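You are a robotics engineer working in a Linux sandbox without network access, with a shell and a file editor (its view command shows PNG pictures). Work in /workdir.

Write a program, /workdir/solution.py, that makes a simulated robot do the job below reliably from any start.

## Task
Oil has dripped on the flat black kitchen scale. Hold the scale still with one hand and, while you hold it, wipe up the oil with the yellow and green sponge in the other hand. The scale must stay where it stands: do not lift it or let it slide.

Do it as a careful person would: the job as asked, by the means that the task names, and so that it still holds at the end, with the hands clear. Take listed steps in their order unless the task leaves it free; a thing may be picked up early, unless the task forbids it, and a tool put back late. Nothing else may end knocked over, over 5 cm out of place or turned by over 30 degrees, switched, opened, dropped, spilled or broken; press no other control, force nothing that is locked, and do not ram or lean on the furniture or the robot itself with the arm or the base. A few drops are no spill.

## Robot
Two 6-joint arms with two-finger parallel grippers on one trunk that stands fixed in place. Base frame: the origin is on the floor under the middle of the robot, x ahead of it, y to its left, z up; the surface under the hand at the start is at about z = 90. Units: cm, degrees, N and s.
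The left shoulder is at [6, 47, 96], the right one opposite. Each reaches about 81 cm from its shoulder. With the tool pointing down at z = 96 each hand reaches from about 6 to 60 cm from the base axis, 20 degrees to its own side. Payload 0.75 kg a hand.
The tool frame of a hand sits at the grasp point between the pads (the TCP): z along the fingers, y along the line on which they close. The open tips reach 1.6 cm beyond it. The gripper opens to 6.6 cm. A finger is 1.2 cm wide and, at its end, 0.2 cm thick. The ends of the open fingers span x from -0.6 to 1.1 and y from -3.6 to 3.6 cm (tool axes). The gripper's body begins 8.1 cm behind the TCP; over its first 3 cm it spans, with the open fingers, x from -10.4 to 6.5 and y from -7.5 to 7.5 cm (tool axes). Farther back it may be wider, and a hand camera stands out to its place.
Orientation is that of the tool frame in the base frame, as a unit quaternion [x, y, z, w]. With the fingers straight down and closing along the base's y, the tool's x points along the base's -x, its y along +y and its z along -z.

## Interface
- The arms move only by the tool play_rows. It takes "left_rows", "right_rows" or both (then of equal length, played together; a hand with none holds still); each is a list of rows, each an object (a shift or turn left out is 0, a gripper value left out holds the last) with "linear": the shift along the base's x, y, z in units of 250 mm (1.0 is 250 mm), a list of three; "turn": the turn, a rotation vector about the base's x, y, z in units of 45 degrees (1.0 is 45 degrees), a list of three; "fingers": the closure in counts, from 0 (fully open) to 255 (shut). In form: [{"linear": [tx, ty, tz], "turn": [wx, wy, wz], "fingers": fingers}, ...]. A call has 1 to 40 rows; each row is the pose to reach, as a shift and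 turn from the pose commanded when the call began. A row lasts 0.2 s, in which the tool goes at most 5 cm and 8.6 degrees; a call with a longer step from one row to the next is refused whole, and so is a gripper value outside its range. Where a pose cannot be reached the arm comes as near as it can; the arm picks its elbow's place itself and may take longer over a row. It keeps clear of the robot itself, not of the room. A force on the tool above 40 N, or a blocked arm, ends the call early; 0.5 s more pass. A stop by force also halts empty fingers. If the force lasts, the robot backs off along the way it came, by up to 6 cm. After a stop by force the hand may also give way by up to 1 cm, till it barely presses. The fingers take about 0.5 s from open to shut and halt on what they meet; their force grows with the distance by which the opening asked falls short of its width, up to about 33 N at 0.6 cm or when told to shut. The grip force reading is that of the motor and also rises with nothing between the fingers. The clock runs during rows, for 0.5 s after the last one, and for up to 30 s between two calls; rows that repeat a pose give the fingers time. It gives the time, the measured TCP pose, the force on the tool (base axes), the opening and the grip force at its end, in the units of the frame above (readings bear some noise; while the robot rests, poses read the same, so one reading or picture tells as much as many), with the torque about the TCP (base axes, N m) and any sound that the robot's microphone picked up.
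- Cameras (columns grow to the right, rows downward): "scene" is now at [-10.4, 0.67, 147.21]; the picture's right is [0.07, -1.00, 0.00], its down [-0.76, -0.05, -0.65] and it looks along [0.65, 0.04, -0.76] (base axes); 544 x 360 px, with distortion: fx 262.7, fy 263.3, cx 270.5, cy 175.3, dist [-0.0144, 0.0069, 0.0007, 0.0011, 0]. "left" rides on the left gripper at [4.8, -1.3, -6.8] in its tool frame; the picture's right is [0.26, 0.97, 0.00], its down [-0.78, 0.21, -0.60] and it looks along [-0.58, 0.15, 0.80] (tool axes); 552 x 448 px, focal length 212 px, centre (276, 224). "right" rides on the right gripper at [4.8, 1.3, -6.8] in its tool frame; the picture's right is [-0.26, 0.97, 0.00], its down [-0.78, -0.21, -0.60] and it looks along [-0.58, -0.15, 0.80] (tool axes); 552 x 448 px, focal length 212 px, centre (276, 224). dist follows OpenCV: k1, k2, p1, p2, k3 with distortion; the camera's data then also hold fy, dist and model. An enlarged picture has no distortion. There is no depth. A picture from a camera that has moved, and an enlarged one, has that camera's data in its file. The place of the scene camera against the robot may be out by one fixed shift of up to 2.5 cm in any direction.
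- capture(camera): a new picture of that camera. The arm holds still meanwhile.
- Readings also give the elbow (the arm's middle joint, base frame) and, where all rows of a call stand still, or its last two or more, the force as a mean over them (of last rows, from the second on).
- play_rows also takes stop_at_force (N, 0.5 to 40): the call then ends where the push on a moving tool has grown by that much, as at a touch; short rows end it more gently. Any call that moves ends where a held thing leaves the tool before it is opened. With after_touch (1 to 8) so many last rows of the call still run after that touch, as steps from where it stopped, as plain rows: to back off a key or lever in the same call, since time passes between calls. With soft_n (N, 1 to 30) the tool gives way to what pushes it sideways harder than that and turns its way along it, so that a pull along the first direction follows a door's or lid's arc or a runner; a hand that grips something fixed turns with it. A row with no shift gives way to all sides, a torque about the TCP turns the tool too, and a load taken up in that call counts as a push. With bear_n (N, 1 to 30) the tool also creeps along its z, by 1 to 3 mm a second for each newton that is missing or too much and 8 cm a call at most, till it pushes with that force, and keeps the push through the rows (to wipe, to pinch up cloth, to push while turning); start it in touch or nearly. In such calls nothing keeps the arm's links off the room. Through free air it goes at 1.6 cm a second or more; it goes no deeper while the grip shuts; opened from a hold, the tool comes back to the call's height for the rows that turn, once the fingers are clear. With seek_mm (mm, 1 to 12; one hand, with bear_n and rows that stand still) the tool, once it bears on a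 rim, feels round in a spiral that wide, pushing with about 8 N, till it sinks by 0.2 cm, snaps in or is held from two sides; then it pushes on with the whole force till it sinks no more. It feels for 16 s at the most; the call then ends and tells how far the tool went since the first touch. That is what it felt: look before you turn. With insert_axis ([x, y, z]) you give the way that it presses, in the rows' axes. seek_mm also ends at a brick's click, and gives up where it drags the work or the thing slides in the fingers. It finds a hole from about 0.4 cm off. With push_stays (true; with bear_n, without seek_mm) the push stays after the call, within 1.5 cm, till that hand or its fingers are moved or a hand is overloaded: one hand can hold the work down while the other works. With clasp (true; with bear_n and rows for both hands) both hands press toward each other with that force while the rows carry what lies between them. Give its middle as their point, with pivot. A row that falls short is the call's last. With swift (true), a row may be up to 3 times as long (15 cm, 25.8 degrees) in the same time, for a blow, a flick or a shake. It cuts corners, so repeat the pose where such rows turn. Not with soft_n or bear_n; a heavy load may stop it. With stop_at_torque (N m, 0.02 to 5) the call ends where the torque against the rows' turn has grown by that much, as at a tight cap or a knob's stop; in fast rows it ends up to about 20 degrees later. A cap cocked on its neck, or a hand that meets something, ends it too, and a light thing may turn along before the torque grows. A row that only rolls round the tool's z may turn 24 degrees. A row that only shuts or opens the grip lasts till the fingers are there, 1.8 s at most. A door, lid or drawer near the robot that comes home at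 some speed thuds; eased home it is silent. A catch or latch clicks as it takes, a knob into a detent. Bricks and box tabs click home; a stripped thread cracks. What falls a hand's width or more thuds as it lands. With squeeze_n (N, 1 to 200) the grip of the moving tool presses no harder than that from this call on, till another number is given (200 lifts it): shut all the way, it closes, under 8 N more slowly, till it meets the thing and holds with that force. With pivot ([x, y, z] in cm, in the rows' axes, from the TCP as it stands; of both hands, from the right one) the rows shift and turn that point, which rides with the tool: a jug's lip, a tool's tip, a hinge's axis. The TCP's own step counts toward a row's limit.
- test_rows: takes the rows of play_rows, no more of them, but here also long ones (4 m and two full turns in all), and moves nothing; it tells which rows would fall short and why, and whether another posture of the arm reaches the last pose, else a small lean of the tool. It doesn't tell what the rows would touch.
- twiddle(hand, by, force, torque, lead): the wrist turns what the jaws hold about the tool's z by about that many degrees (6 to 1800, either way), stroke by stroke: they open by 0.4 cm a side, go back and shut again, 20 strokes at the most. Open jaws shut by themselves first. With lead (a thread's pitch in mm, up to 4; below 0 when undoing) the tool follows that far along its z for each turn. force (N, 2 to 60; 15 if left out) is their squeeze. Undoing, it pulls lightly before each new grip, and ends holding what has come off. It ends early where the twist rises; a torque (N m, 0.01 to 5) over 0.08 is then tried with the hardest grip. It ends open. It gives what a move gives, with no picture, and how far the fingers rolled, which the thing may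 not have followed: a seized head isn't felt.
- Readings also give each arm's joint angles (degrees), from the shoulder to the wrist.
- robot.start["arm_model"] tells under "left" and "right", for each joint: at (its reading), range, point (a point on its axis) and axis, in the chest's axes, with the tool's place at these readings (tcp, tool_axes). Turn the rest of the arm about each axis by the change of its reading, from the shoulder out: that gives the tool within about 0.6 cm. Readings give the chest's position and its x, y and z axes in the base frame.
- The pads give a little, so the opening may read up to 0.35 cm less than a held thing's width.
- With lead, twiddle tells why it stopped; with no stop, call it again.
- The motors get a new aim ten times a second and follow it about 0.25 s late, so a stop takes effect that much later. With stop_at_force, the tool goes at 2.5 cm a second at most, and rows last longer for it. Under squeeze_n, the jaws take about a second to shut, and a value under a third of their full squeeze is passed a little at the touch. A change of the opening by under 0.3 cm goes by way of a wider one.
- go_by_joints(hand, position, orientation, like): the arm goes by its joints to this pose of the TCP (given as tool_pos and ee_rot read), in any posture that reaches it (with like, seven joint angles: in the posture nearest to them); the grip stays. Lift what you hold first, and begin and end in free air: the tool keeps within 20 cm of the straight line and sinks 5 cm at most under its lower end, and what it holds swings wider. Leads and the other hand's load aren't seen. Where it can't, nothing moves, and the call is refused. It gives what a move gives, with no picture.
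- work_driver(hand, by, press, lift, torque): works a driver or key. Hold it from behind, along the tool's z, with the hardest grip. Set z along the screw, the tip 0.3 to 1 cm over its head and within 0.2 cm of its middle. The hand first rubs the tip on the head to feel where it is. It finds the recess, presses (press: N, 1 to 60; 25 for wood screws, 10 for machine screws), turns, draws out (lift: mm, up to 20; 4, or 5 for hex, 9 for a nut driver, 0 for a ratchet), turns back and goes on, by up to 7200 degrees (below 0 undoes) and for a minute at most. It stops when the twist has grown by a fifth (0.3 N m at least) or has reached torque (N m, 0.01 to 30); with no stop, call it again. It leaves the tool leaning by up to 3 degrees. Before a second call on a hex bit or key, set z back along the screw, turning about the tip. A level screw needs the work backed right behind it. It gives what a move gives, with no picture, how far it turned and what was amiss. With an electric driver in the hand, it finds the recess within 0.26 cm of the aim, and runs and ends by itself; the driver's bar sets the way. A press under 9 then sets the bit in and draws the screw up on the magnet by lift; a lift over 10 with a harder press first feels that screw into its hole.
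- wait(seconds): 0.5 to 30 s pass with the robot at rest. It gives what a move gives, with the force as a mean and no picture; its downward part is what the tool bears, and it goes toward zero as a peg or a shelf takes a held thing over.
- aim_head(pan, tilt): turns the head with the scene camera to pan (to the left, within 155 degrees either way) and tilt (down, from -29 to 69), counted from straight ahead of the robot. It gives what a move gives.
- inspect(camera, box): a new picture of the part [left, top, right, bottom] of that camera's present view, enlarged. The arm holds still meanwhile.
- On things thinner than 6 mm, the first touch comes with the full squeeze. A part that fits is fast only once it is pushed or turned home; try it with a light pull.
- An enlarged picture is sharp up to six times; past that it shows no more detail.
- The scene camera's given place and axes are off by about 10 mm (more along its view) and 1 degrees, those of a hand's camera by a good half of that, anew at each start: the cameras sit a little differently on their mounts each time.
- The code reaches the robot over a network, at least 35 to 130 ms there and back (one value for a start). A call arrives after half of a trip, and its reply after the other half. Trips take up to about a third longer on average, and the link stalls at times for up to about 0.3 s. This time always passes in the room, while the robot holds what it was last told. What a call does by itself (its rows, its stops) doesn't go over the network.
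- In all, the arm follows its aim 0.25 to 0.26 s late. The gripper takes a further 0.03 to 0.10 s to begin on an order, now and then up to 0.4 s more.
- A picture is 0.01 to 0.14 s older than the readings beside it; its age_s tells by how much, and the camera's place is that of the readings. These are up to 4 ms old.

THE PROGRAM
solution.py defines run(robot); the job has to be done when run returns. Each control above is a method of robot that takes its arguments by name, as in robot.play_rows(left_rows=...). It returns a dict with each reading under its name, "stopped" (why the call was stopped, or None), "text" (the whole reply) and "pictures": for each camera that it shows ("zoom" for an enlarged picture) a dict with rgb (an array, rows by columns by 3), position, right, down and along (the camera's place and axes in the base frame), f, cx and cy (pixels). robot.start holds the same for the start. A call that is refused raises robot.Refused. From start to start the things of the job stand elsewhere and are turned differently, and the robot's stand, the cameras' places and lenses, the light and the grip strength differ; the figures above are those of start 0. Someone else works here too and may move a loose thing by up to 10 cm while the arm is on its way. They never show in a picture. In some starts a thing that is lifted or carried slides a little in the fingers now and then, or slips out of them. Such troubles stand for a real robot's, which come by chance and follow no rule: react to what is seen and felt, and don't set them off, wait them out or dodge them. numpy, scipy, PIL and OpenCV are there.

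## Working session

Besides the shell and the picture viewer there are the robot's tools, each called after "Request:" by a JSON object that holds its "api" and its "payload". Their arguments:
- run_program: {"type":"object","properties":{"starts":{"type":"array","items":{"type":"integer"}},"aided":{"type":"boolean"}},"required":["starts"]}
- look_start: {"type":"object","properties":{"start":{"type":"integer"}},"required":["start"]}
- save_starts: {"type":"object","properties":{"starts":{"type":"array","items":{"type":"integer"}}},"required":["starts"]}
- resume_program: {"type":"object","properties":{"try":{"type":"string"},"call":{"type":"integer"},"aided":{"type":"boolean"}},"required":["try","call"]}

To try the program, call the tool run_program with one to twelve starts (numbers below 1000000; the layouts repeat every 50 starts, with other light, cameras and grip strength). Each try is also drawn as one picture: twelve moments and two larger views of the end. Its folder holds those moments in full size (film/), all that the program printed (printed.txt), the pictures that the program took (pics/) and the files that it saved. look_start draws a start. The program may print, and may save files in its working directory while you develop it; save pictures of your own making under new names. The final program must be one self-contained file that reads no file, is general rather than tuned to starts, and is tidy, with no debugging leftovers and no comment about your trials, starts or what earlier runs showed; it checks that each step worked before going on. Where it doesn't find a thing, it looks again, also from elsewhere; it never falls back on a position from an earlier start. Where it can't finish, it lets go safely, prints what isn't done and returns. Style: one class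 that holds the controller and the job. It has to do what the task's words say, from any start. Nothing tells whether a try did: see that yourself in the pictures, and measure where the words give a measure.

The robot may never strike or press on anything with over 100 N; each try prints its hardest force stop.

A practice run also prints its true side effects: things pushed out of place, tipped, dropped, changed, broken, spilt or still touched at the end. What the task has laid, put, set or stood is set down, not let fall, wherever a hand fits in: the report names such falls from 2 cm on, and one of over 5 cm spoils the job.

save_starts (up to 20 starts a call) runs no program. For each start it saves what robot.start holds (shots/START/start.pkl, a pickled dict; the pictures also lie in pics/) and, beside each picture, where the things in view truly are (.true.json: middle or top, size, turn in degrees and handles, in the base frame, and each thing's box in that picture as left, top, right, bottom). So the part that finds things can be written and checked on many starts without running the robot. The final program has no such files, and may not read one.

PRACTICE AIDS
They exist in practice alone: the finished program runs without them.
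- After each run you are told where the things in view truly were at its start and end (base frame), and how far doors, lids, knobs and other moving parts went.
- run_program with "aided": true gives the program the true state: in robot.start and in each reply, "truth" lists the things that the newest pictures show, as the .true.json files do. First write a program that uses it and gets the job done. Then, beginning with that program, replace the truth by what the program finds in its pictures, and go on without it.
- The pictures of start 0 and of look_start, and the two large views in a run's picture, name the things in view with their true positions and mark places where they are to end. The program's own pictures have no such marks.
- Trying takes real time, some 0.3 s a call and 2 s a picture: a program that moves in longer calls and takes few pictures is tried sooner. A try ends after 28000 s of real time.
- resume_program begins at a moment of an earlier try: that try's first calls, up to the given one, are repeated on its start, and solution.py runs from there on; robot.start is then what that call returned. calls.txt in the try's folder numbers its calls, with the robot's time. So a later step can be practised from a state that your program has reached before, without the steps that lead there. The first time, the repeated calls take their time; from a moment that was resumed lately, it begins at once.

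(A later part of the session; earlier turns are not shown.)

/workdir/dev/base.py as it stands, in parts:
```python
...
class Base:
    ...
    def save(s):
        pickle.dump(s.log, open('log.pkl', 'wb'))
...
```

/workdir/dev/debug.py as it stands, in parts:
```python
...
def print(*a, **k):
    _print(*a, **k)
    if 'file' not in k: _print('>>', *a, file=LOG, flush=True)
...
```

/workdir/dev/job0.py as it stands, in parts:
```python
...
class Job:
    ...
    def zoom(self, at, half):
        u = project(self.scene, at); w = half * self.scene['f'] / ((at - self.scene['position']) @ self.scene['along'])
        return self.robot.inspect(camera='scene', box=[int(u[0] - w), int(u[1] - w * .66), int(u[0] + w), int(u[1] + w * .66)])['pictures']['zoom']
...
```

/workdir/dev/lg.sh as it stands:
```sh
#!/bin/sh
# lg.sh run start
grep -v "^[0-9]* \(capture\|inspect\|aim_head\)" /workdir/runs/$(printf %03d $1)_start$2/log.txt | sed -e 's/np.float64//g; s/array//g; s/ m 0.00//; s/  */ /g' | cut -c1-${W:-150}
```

View /workdir/dev/t.png

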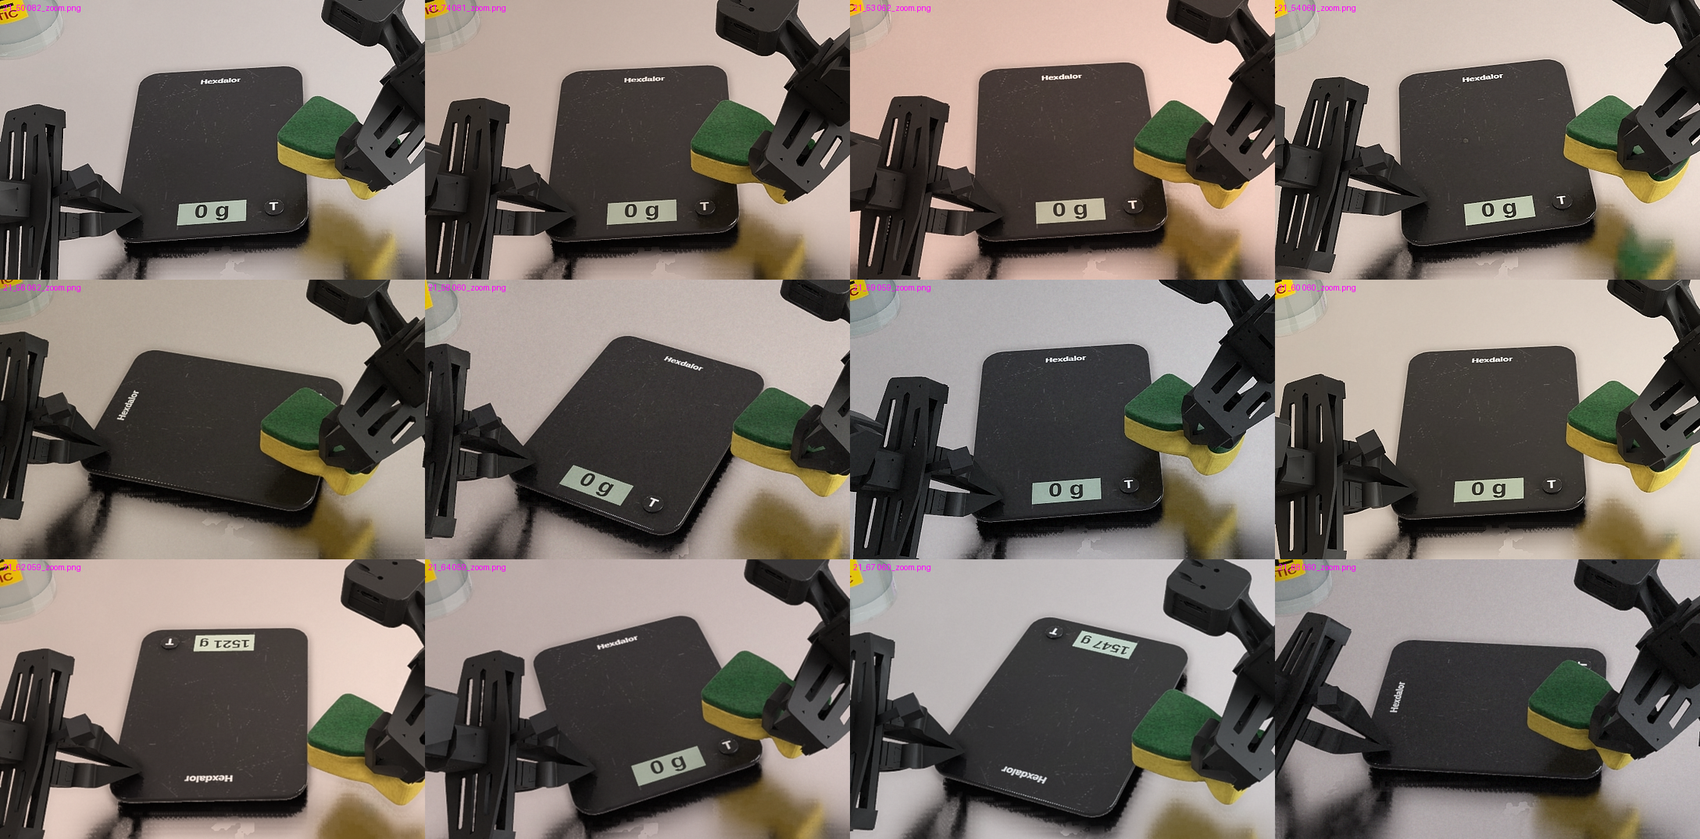

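```bash
cd /workdir; W=140 dev/lg.sh 21 56 | awk '/set_down/{k=1} k' | head -32 | sed 's/<return_sponge//; s/F \[[^]]*\]//' | cut -c1-105; python - <<'E'
from PIL import Image
import glob
fs=sorted(glob.glob('/workdir/runs/021_start54/pics/*zoom.png'))
ims=[Image.open(f).convert('RGB') for f in fs[-2:]]
print(ims[0].size)
w,h=ims[0].size
M=Image.new('RGB',(1600,600))
for k,i in enumerate(ims): M.paste(i.crop((int(w*.33),int(h*.33),int(w*.33)+200,int(h*.33)+150)).resize((800,600),Image.LANCZOS).point(lambda v:min(255,v*2)),(800*k,0))
M.save('/workdir/dev/t.png')
E
```

```text
53 71.0 move<set_down r [ 32.32 -15.68 97.8 ] st 41.5  gap 3.93 5.1 H 
 T sponge [33.9, -16.0, 95.9] top 97.7 yaw -13
54 72.9 move<set_down r [ 34.12 -15.75 98.55] st 48.0  gap 3.93 5.7 H 
 T sponge [34.6, -15.8, 96.1] top 99.7 yaw -15
55 74.3 move<set_down r [ 34.4 -15.91 96.94] st 47.4  gap 3.93 6.1 H 
 T sponge [34.9, -16.0, 94.5] top 98.1 yaw -14
56 75.7 sink<set_down r [ 34.32 -16. 96.46] st 47.0  gap 3.93 6.1 H 
 T sponge [34.9, -16.1, 94.0] top 97.6 yaw -14
57 77.2 set_down r [ 34.3 -16.01 96.41] st 47.0  gap 6.59 0.0 H 
 T sponge [34.8, -16.2, 92.8] top 95.5 yaw -9
 fit_sponge [ 35.46 -15.99 95.06 356.17] tip [ 7.63 -12.79] sc 0.99 seen 0.80
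59 78.8 move<rise<set_down r [ 34.25 -16.05 98.64] st 48.5  gap 6.59 0.1 H 
 T sponge [34.3, -17.2, 94.0] top 97.9 yaw -19
60 79.7 move<rise<set_down r [ 34.35 -15.95 99.61] st 48.9  gap 6.59 0.0 H 
 T sponge [33.5, -18.1, 91.6] top 93.2 yaw -14
 fit_sponge [ 34.06 -18.21 93.83 171.7 ] tip [ 1.48 -1.08] sc 1.00 seen 0.90
>> Done: putting the sponge back.
62 81.1 move<rise<park r [ 34.48 -15.85 102.04] st 50.2  gap 6.59 0.0 H 
63 83.7 move<park<clear_hands r [ 28.52 -39.71 111.72] st 42.6  gap 6.59 0.0 H 
64 85.9 move<rise<park l [37.48 15.91 98.97] st 37.6  gap 0.0 25.4 - 
65 87.2 move<rise<park l [ 38.01 15.56 101.96] st 38.5  gap 0.0 25.9 - 
66 90.6 move<park<clear_hands l [ 28.37 32.56 111.03] st 44.3  gap 6.59 0.1 - 
>> Done: taking the hands away.
(544, 358)
```

View /workdir/dev/t.png

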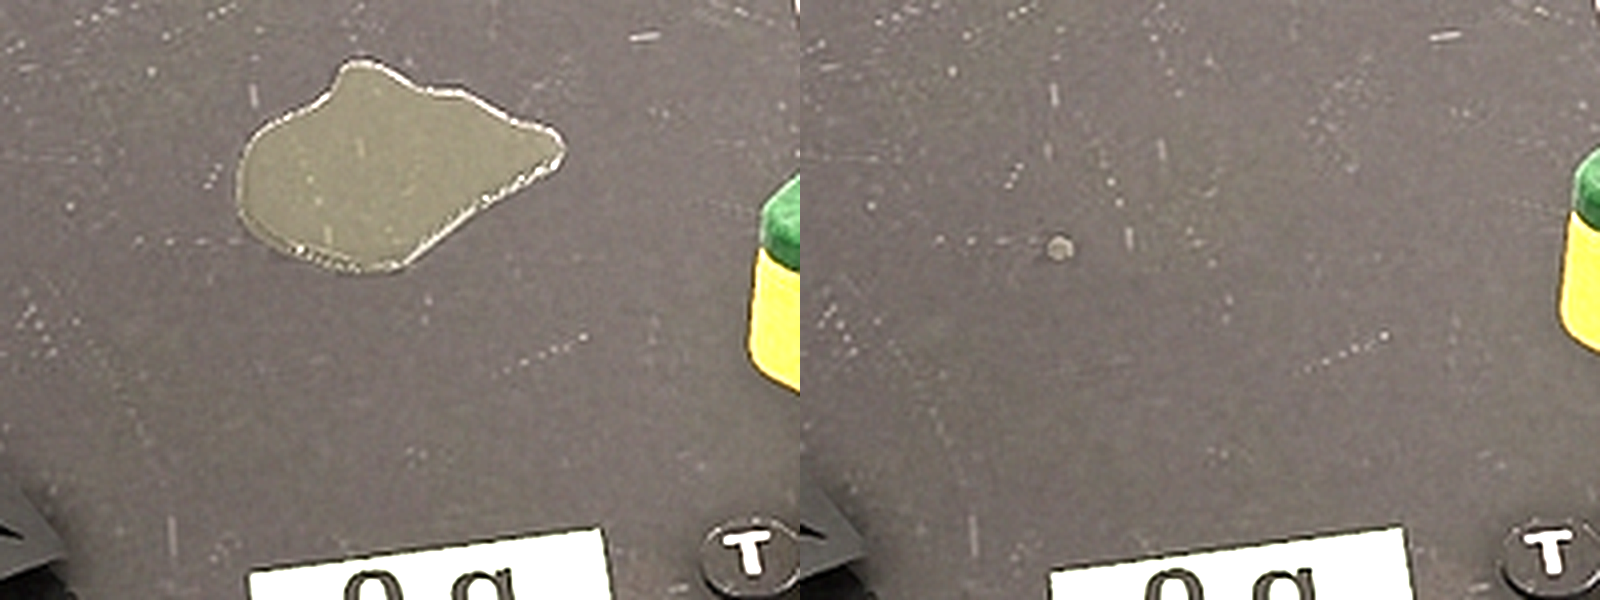

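```bash
cd /workdir && ls && cat dev/mk.sh && wc -l dev/core.py dev/plan.py dev/job.py dev/debug.py && cat dev/core.py
```

```text
dev
pics
runs
shots
solution.py
start0
#!/bin/sh
cd /workdir; cat dev/core.py dev/plan.py dev/job.py > dev/all.py; grep -v '#DBG' dev/all.py > dev/clean.py
case "$1" in clean) cp dev/clean.py solution.py;; peek) cat dev/all.py dev/debug.py > solution.py;; *) cat dev/clean.py dev/debug.py > solution.py;; esac
python -c "import ast;ast.parse(open('solution.py').read())"; wc -l solution.py
  270 dev/core.py
  148 dev/plan.py
  384 dev/job.py
   59 dev/debug.py
  861 total
import cv2
import numpy as np
from scipy.optimize import least_squares
from scipy.spatial import cKDTree
from scipy.spatial.transform import Rotation as Rot

UP = np.array([0.0, 0.0, 1.0])
TABLE_Z = 90.0
SPONGE_SIZE, SPONGE_CORNER, SPONGE_TOP, SCOURER = (9.0, 6.0), 0.8, TABLE_Z + 3.2, 0.7
SCALE_SIZE, SCALE_CORNER, SCALE_TOP = (17.0, 22.0), 2.0, TABLE_Z + 1.8
DISPLAY_AT, DISPLAY_SIZE = (0.0, -8.5), (6.05, 2.45)
BUTTON_AT = (5.5, -8.6)
FINGER = np.array([[1.05, 0.86, -0.4], [0.62, 0.03, 1.6], [-0.35, 0.0, 1.5], [-1.3, 0.25, -1.4]])
FINGERTIP, OPENING, WRIST, LINK, REACH = 1.6, 6.6, 20.0, 30.3, 59.3
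SHOULDER = {'left': np.array([6.0, 47.0, 96.0]), 'right': np.array([6.0, -47.0, 96.0])}
PARK = {'left': np.array([28.0, 33.0, 110.0]), 'right': np.array([28.0, -40.0, 110.0])}
LOOKOUT = {'left': np.array([28.0, 16.0, 114.0]), 'right': np.array([28.0, -20.0, 114.0])}
HEAD_AIMS = ((-5, 47), (-25, 52), (15, 42))
ATTEMPTS = 6
HOLD_TILT_ROLL = (40, 230)
HOLD_N, WIPE_N, SQUEEZE_N = 10, 5, 9
GRIP_DEPTH, GRIP_BACK, DIP, EMPTY_GAP, FIRM_GAP = 2.4, 0.9, 30, 0.25, 2.8
HOVER = ((8, 1.5, 20), (4, 2.6, 20), (1.3, 2.6, 20))
RUN_UP = ((0.2, 1.7, 20), (-0.6, 0.8, 20))
NUDGE = ((-0.6, -0.3, 18), (-0.7, -0.9, 13))
LEVEL_OUT = ((-0.7, 0.0, 11), (-0.9, -0.3, 3), (-1.2, -0.45, 0))
WIPE_Z = SCALE_TOP + 2.5
CARRY_Z = WIPE_Z + 3.0
BACK_ROW_X = 53.0
LOOP = np.array([[-4.2, -2.3, 0], [-0.7, -2.3, 0], [-0.7, 2.3, 0], [-4.2, 2.3, 0], [-4.2, -2.3, 0]])


def turn(degrees):
    return Rot.from_euler('z', degrees, degrees=True)


def heading(degrees):
    return turn(degrees).apply([1.0, 0.0, 0.0])


def pointing(azimuth, tilt, roll=0.0):
    return Rot.from_euler('ZYZ', [azimuth, 180 - tilt, roll], degrees=True)


def project(view, points):
    ray = points - view['position']
    depth = np.maximum(ray @ view['along'], 0.1)
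    x, y = ray @ view['right'] / depth, ray @ view['down'] / depth
    if view.get('dist') is not None:
        k1, k2, p1, p2 = view['dist'][:4]
        r2 = x * x + y * y
        gain = 1 + k1 * r2 + k2 * r2 * r2
        x, y = x * gain + 2 * p1 * x * y + p2 * (r2 + 2 * x * x), y * gain + p1 * (r2 + 2 * y * y) + 2 * p2 * x * y
    return np.stack([view['cx'] + view['f'] * x, view['cy'] + view.get('fy', view['f']) * y], -1) - 0.5


def sample(image, pixels):
    pixels = np.clip(pixels, -1e4, 1e4).astype(np.float32)
    return cv2.remap(image.astype(np.float32), pixels[..., 0], pixels[..., 1], cv2.INTER_LINEAR,
                     borderMode=cv2.BORDER_CONSTANT, borderValue=(np.nan,) * 3)


def grid(half_x, half_y, cell):
    x, y = (np.arange(-round(h / cell), round(h / cell) + 1) * cell for h in (half_x, half_y))
    return np.stack([*np.meshgrid(x, y), np.zeros((len(y), len(x)))], -1)


def outside(points, size, corner, at=(0.0, 0.0)):
    q = np.abs(points[..., :2] - at) - np.array(size) / 2 + corner
    return np.linalg.norm(np.maximum(q, 0), axis=-1) + np.minimum(q.max(-1), 0) - corner


def pieces(line, length):
    points = [a + (b - a) * t for a, b in zip(line[:-1], line[1:])
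              for t in np.linspace(0, 1, max(1, round(np.linalg.norm(b - a) / length)), endpoint=False)]
    points.append(line[-1])
    return np.stack([points[:-1], points[1:]], 1)


def rim(size, corner, length, at=(0.0, 0.0)):
    line = [np.append((np.array(size) / 2 - corner) * sign + at, 0) + corner * heading(90 * k + a)
            for k, sign in enumerate([(1, 1), (-1, 1), (-1, -1), (1, -1)]) for a in (0, 30, 60, 90)]
    return pieces(np.array(line + line[:1]), length)


def place(pose, points):
    return points @ turn(pose[3]).as_matrix().T + pose[:3]


def tipping(tip):
    return Rot.from_rotvec([tip[0], tip[1], 0], degrees=True)


def tipped(view, tip):
    r = tipping(tip)
    pivot = view.get('tcp', view['position'])
    return {**view, 'position': pivot + r.apply(view['position'] - pivot),
            **{k: r.apply(view[k]) for k in ('right', 'down', 'along')}}


def fit_edges(feature, draw, guess, spread, reaches, step):
    """draw(params) -> pixel segments (n, 2, 2); feature is high on the inner side."""
    feature = cv2.GaussianBlur(feature.astype(np.float32), (0, 0), 0.7)
    guess = params = np.array(guess, float)
    for reach in reaches:
        ends = draw(params)
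        middle, run = ends.mean(1), ends[:, 1] - ends[:, 0]
        normal = run[:, ::-1] * [-1, 1] / (np.linalg.norm(run, axis=1, keepdims=True) + 1e-9)
        shifts = np.arange(-reach - 1.5, reach + 1.6, 0.5)
        profile = sample(feature, middle[:, None] + shifts[:, None] * normal[:, None])
        drop = np.nan_to_num(profile[:, :-6] - profile[:, 6:])
        seen = np.isfinite(profile[:, len(shifts) // 2])
        peak = drop.max(1, keepdims=True)
        offset = shifts[3:-3][drop.argmax(1)][:, None]
        weight = np.maximum(drop - 0.6 * peak, 0) * (np.abs(shifts[3:-3] - offset) <= 2) + 1e-9
        offset = (weight * shifts[3:-3]).sum(1) / weight.sum(1)
        use = seen & (peak[:, 0] > step)
        if use.sum() < 12:
            return params, 0.0, 0.0
        goal = middle + offset[:, None] * normal

        def miss(p):
            return ((draw(p).mean(1) - goal) * normal).sum(1)[use]

        soft = max(0.7, reach / 4)
        params = least_squares(lambda p: np.r_[np.arcsinh(miss(p) / soft), 2 * (p - guess) / spread], params,
                               x_scale=spread, loss='soft_l1', max_nfev=15).x
    hits = (np.abs(miss(params)) < 1.5).sum()
    return params, hits / max(seen.sum(), 1), seen.mean()


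def finger_lines(gap):
    return [(FINGER + [0, gap / 2, 0]) * [1, side, 1] for side in (1, -1)]


def calibrate(picture, tcp, rot, gap):
    """Shift of a hand camera on its mount (tool axes), from where it sees the fingertips."""
    a, b = finger_lines(gap)
    edges = np.concatenate([pieces(a, 0.12), pieces(b[::-1], 0.12)])
    matrix = rot.as_matrix()
    dark = -np.log(picture['rgb'].max(2) + 20.0)
    smooth = cv2.GaussianBlur(dark.astype(np.float32), (0, 0), 1.5)

    def draw(shift):
        return project(picture, tcp + (edges - shift) @ matrix.T)

    def contrast(shift):
        ends = draw(shift)
        run = ends[:, 1] - ends[:, 0]
        normal = 3 * run[:, ::-1] * [-1, 1] / np.linalg.norm(run, axis=1, keepdims=True)
        inner, outer = sample(smooth, np.stack([ends.mean(1) - normal, ends.mean(1) + normal]))
        return np.nansum(np.clip(inner - outer, -0.5, 0.5))

    axis = np.arange(-1.2, 1.21, 0.2)
    guess = max((np.array([x, y, z]) for x in axis for y in axis for z in axis[::2]), key=contrast)
    shift, score, _ = fit_edges(dark, draw, guess, np.full(3, 0.5), (6, 4, 2, 2), 0.15)
    return shift, score


def hand_view(picture, tcp, rot, shift, gap):
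    view = {**picture, 'position': picture['position'] + rot.apply(shift), 'tcp': tcp}
    hidden = np.zeros(picture['rgb'].shape[:2], np.uint8)
    for line in finger_lines(gap):
        a, b, c, d = project(view, tcp + rot.apply(line))
        cv2.fillPoly(hidden, [np.int32([b + 12 * (a - b), b, c, c + 12 * (d - c)])], 1)
    hidden = cv2.dilate(hidden, np.ones((13, 13), np.uint8))
    view['rgb'] = np.where(hidden[..., None], np.nan, picture['rgb']).astype(np.float32)
    return view


def green_and_yellow(rgb):
    r, g, b = np.moveaxis(cv2.GaussianBlur(rgb, (0, 0), 1), -1, 0)
    return np.uint8((g > 1.25 * r + 3) & (g > 1.15 * b + 3)), np.uint8((r > 0.9 * g) & (g > 1.5 * b + 5))


def find_sponge(view, near, radius):
    """The best fit among the green patches of about a sponge's size, or None."""
    cell = 0.2
    plane = grid(radius, radius, cell) + [near[0], near[1], SPONGE_TOP]
    flat = np.nan_to_num(sample(view['rgb'], project(view, plane)))
    count, labels, stats, _ = cv2.connectedComponentsWithStats(green_and_yellow(flat)[0])
    areas = stats[:, cv2.CC_STAT_AREA] * cell ** 2 / np.prod(SPONGE_SIZE)
    found = []
    for k in range(1, count):
        if 0.3 < areas[k] < 3:
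            (x, y), (w, h), yaw = cv2.minAreaRect(plane[labels == k][:, :2].astype(np.float32))
            for across in (w < h, w >= h):
                found.append(fit_sponge(view, [x, y, SPONGE_TOP, yaw + 90 * across]))
                if found[-1]['score'] > 0.8:
                    break
    return max(found, key=lambda fit: fit['score'], default=None)


def fit_sponge(view, guess, tip=(0, 0)):
    """Refines the pose of the sponge's top from the outline of its green layer."""
    border = rim(SPONGE_SIZE, SPONGE_CORNER, 0.3)
    edges = border - SCOURER * UP * faces(view, guess, border, 0.1)[:, None, None]
    green = view['rgb'][..., 1].astype(np.float32) - view['rgb'][..., 0]
    return fit_pose(view, green, edges, [*guess, *tip], (24, 16, 10, 6, 3, 2), 8)


def sponge_roll(picture, azimuth):
    """Roll of a sponge between the fingers, from the seam between its layers; None if no seam is seen."""
    green, yellow = (cv2.dilate(mask, np.ones((9, 9), np.uint8)) for mask in green_and_yellow(picture['rgb']))
    count, labels, stats, _ = cv2.connectedComponentsWithStats(green & yellow)
    if count < 2 or stats[1:, cv2.CC_STAT_AREA].max() < 400:
        return None
    rows, cols = np.nonzero(labels == 1 + stats[1:, cv2.CC_STAT_AREA].argmax())
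    rays = (picture['along'] * picture['f'] + np.outer(cols - picture['cx'], picture['right'])
            + np.outer(rows - picture['cy'], picture['down']))
    rays = turn(-azimuth).apply(rays)
    across = rays[:, 1:] / np.maximum(rays[:, :1], 1)
    return wrap(bearing(np.linalg.svd(across - across.mean(0), full_matrices=False)[2][0]), 180)


def faces(view, pose, border, slope):
    ends = place(np.array(pose), border)
    normal = np.cross(ends[:, 1] - ends[:, 0], UP)
    ray = view['position'] - ends.mean(1)
    return (normal * ray).sum(1) / np.linalg.norm(normal, axis=1) > slope * ray[:, 2]


def fit_pose(view, feature, edges, guess, reaches, step):
    spread = np.array([3, 3, 1.5, 10, 4, 4] if 'tcp' in view else [3, 3, 1.5, 10, 0.01, 0.01], float)
    p, score, seen = fit_edges(feature, lambda p: project(tipped(view, p[4:]), place(p, edges)),
                               guess, spread, reaches, step)
    return {'pose': p[:4], 'tip': p[4:], 'score': score, 'seen': seen, 'view': tipped(view, p[4:])}


def find_scale(view, near, radius, yaws):
    cell = 0.4
    light = np.log(view['rgb'].astype(np.float32)[..., 1] + 20)
    plane = grid(radius + 16, radius + 16, cell) + [near[0], near[1], SCALE_TOP]
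    flat = sample(light, project(view, plane))
    dark, bright = np.nanpercentile(flat, [5, 85])
    flat = np.nan_to_num(np.clip((flat - (dark + bright) / 2) / (bright - dark) * 4, -1, 1)).astype(np.float32)
    best = (-np.inf, None)
    for yaw in yaws:
        local = grid(16, 16, cell) @ turn(yaw).as_matrix()
        gap, display = outside(local, SCALE_SIZE, SCALE_CORNER), outside(local, DISPLAY_SIZE, 0, DISPLAY_AT) < 0
        pattern = np.where(display, 5.0, np.where(gap < 0, -1.0, gap < 3))
        match = cv2.matchTemplate(flat, pattern.astype(np.float32), cv2.TM_CCORR) / np.abs(pattern).sum()
        _, score, _, (col, row) = cv2.minMaxLoc(match)
        if score > best[0]:
            best = (score, [*plane[row + len(local) // 2, col + len(local) // 2], yaw])
    return {**fit_scale(view, best[1]), 'match': best[0]}


def fit_scale(view, guess, tip=(0, 0)):
    """Refines the pose of the scale's top from its far edges and its display."""
    border = rim(SCALE_SIZE, SCALE_CORNER, 0.6)
    edges = np.concatenate([border[~faces(view, guess, border, 0.02)],
                            rim(DISPLAY_SIZE, 0.01, 0.3, DISPLAY_AT)[:, ::-1]])
    return fit_pose(view, -np.log(view['rgb'][..., 1] + 20.0), edges, [*guess, *tip], (16, 10, 6, 3, 2), 0.25)


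def find_oil(fit):
    """The yellowish patches on the scale's top, largest first, each as points in the scale's frame."""
    cell, view = 0.1, fit['view']
    local = grid(SCALE_SIZE[0] / 2, SCALE_SIZE[1] / 2, cell)
    rgb = cv2.GaussianBlur(np.nan_to_num(sample(view['rgb'], project(view, place(fit['pose'], local)))), (0, 0), 1.5)
    tint = (rgb[..., 1] - rgb[..., 2]) / (rgb.mean(2) + 10)
    platform = (outside(local, SCALE_SIZE, SCALE_CORNER) < -1) & (local[..., 1] > DISPLAY_AT[1] + 2.2)
    tint -= np.median(tint[platform])
    noise = 1.48 * np.median(np.abs(tint[platform]))
    sponge = cv2.dilate((tint > 0.3).astype(np.uint8), np.ones((11, 11), np.uint8)) > 0
    wet = platform & ~sponge & (tint > max(0.05, 4 * noise))
    count, labels = cv2.connectedComponents(wet.astype(np.uint8))
    patches = sorted((local[labels == k] for k in range(1, count)), key=len, reverse=True)
    return [patch for patch in patches if len(patch) * cell ** 2 > 0.08]
```

```bash
cd /workdir && cat dev/plan.py
```

```text
def bearing(vector):
    return np.degrees(np.arctan2(vector[1], vector[0]))


def wrap(degrees, period=360):
    return (degrees + period / 2) % period - period / 2


def block(*spans, cell=1.0):
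    """Points that fill a box."""
    return np.stack(np.meshgrid(*[np.linspace(a, b, int((b - a) / cell) + 2) for a, b in spans]), -1).reshape(-1, 3)


def gripper(gap):
    """Points that fill a gripper (tool frame): rail, bracket, camera, wrist and fingers."""
    parts = [block((-3, 2.8), (-7.5, 7.5), (-11.1, -8.1), cell=1.5), block((-11.2, -3), (-2.2, 2.2), (-13, -8.8), cell=1.5),
             block((4.2, 6.3), (-2.4, 2.4), (-8.5, -6.4), cell=1.5), block((-4, 4), (-4, 4), (-20, -11), cell=3)]
    for back in np.arange(0, 10, 1.2):
        half_x, half_y = min(1.9, 0.6 + 0.25 * back), gap / 2 + min(3.3, 0.3 + 0.55 * back)
        parts.append(block((-half_x, half_x), (-half_y, half_y), (1.6 - back, 1.6 - back), cell=1.5))
    return np.concatenate(parts)


def stretch(hand, position, rot):
    """Distance from the shoulder to the wrist."""
    return np.linalg.norm(position - WRIST * rot.apply(UP) - SHOULDER[hand])


def reachable(hand, position, rot):
    """The position, drawn level toward the shoulder as far as the arm needs."""
    arm = position - WRIST * rot.apply(UP) - SHOULDER[hand]
    excess = np.hypot(*arm[:2]) - np.sqrt(REACH ** 2 - arm[2] ** 2)
    return position - max(excess, 0) * heading(bearing(arm))


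def wrist_bend(position, rot):
    """By how many degrees the right fingers point down from the line of the forearm."""
    arm = position - WRIST * rot.apply(UP) - SHOULDER['right']
    slope = np.arctan2(arm[2], np.hypot(*arm[:2])) - np.arccos(min(np.linalg.norm(arm) / (2 * LINK), 1))
    below = np.sin(slope) * heading(bearing(arm)) - np.cos(slope) * UP
    return np.degrees(np.arcsin(rot.apply(UP) @ below))


def leading_tip(side):
    return np.array([FINGER[1, 0], side * OPENING / 2, FINGERTIP])


def beside(sponge, height, aside, roll):
    """The hand pose that has its leading fingertip so high above the sponge's top and so far outside its flank.

    The leading finger is the one nearer the shoulder, and the roll lowers it. Higher up the hand stands back,
    so that the camera keeps the sponge in view.
    """
    middle, azimuth, side = sponge['pose'][:3], sponge['pose'][3], sponge['side']
    ahead, left = heading(azimuth), heading(azimuth + 90)
    rot = Rot.from_rotvec(-side * roll * ahead, degrees=True) * pointing(azimuth, sponge['tilt'])
    back = GRIP_BACK + 0.9 * np.tan(np.radians(sponge['tilt'])) * max(height - 1.3, 0)
    fingertip = middle + side * (SPONGE_SIZE[1] / 2 + aside) * left + height * UP - back * ahead
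    return fingertip - rot.apply(leading_tip(side)), rot


def drift(sponge, rot):
    """How far a hand that is tipped at its wrist strays as it turns from where it saw the sponge to this attitude."""
    swing = WRIST * (rot.apply(UP) - sponge['axis'])
    return tipping(sponge['tip']).apply(swing) - swing


def aimed(sponge, position, rot):
    """The pose to ask for, so that the hand truly stands so beside the sponge."""
    asked = tipping(sponge['tip']).inv() * rot
    return position - drift(sponge, asked), asked


def awkwardness(hand, position, rot, body, obstacles):
    """By how many centimetres a pose lacks room, reach and distance from the things at the back of the worktop."""
    points = position + rot.apply(body)
    room = obstacles.query(points, distance_upper_bound=4.0)[0].min()
    return 2 * max(4.0 - room, 0) + max(stretch(hand, position, rot) - 56, 0) + max(points[:, 0].max() - BACK_ROW_X, 0)


def least_tilt(position, azimuth, least):
    """The least lean of the right hand at which it reaches a position with a bent elbow."""
    tilts = range(least, 51)
    return next((t for t in tilts if stretch('right', position, pointing(azimuth, t)) < REACH - 1.5), tilts[-1])


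def choose_tilt(oil):
    """The lean of the hand that wipes."""
    azimuth = bearing(oil - SHOULDER['right'])
    return least_tilt(oil + LOOP[:, 0].max() * heading(azimuth) + 2.5 * UP, azimuth, 32)


def choose_hold(scale, oil, tilt, eye):
    """Spot near the rim (scale frame) and hand orientation that keep clear of the wiping hand and of the view."""
    azimuth = bearing(oil - SHOULDER['right'])
    hand = pointing(azimuth, tilt).apply(gripper(3.2))
    wiper = np.concatenate([turn(azimuth).apply(block((-3, 6), (-3, 3), (0, 3.2))), hand + 2 * UP, hand + 4.5 * UP])
    sight = [oil + block((-2, 2), (-2, 2), (0, 0), cell=2) + t * (eye - oil) for t in np.arange(0, 0.5, 0.02)]
    obstacles = cKDTree(np.concatenate([wiper + oil + corner for corner in turn(azimuth).apply(LOOP)] + sight))
    body, options = gripper(0), []
    for spot in rim(np.array(SCALE_SIZE) - 3.8, 0.4, 2.0)[:, 0]:
        at = place(scale, spot)
        if np.linalg.norm(spot[:2] - BUTTON_AT) < 5 or at[1] < oil[1]:
            continue
        for swing in (-60, -45, -30, -15, -5):
            lean = bearing(at - SHOULDER['left']) + swing
            rot = pointing(lean, *HOLD_TILT_ROLL)
            cost = awkwardness('left', at - FINGERTIP * rot.apply(UP), rot, body, obstacles)
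            options.append((cost + abs(wrap(lean - bearing(scale[:3] - at))) / 60, spot, rot))
    return min(options, key=lambda option: option[0])[1:]


def choose_grasp(pose, tilt, obstacles, liked=None):
    """From which end the hand reaches over the sponge, which finger leads, and a lean that keeps the wrist bent."""
    radial = bearing(pose[:3] - SHOULDER['right'])

    def cost(azimuth):
        twist = abs(wrap(azimuth - radial))
        flipped = liked is not None and abs(wrap(azimuth - liked)) > 90
        return (awkwardness('right', pose[:3], pointing(azimuth, tilt), gripper(OPENING), obstacles)
                + twist / 100 + max(twist - 115, 0) / 2 + 3 * flipped)

    azimuth = min((pose[3], pose[3] + 180), key=cost)
    sponge = {'pose': np.array([*pose[:3], azimuth]), 'tip': np.zeros(2), 'axis': -UP,
              'tilt': tilt, 'side': 1 if wrap(azimuth - radial) > 0 else -1}
    while min(wrist_bend(*beside(sponge, *way)) for way in (RUN_UP[0], (-GRIP_DEPTH, 0, 0))) < 8 < sponge['tilt']:
        sponge['tilt'] -= 1
    return sponge


def too_far(sponge):
    """By how much the sponge has to come nearer, for the arm's reach and for the things at the back of the worktop."""
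    position, rot = beside(sponge, -GRIP_DEPTH, -1.5, 0)
    behind = (position + rot.apply(gripper(OPENING)))[:, 0].max() - BACK_ROW_X - 1
    return max(1.4 * behind, stretch('right', position, rot) - REACH + 1.5)


def nudged(sponge):
    """Where the finger's push will have left the sponge, which it also turns a little."""
    shift = np.array([*(-0.7 * heading(sponge['pose'][3] + 90)), 4])
    return {**sponge, 'pose': sponge['pose'] + sponge['side'] * shift}


def resting_place(sponge):
    """The sponge's place, kept off the worktop's edge and off the things at its back."""
    return {**sponge, 'pose': np.array([np.clip(sponge['pose'][0], 30, 44), *sponge['pose'][1:]])}
```

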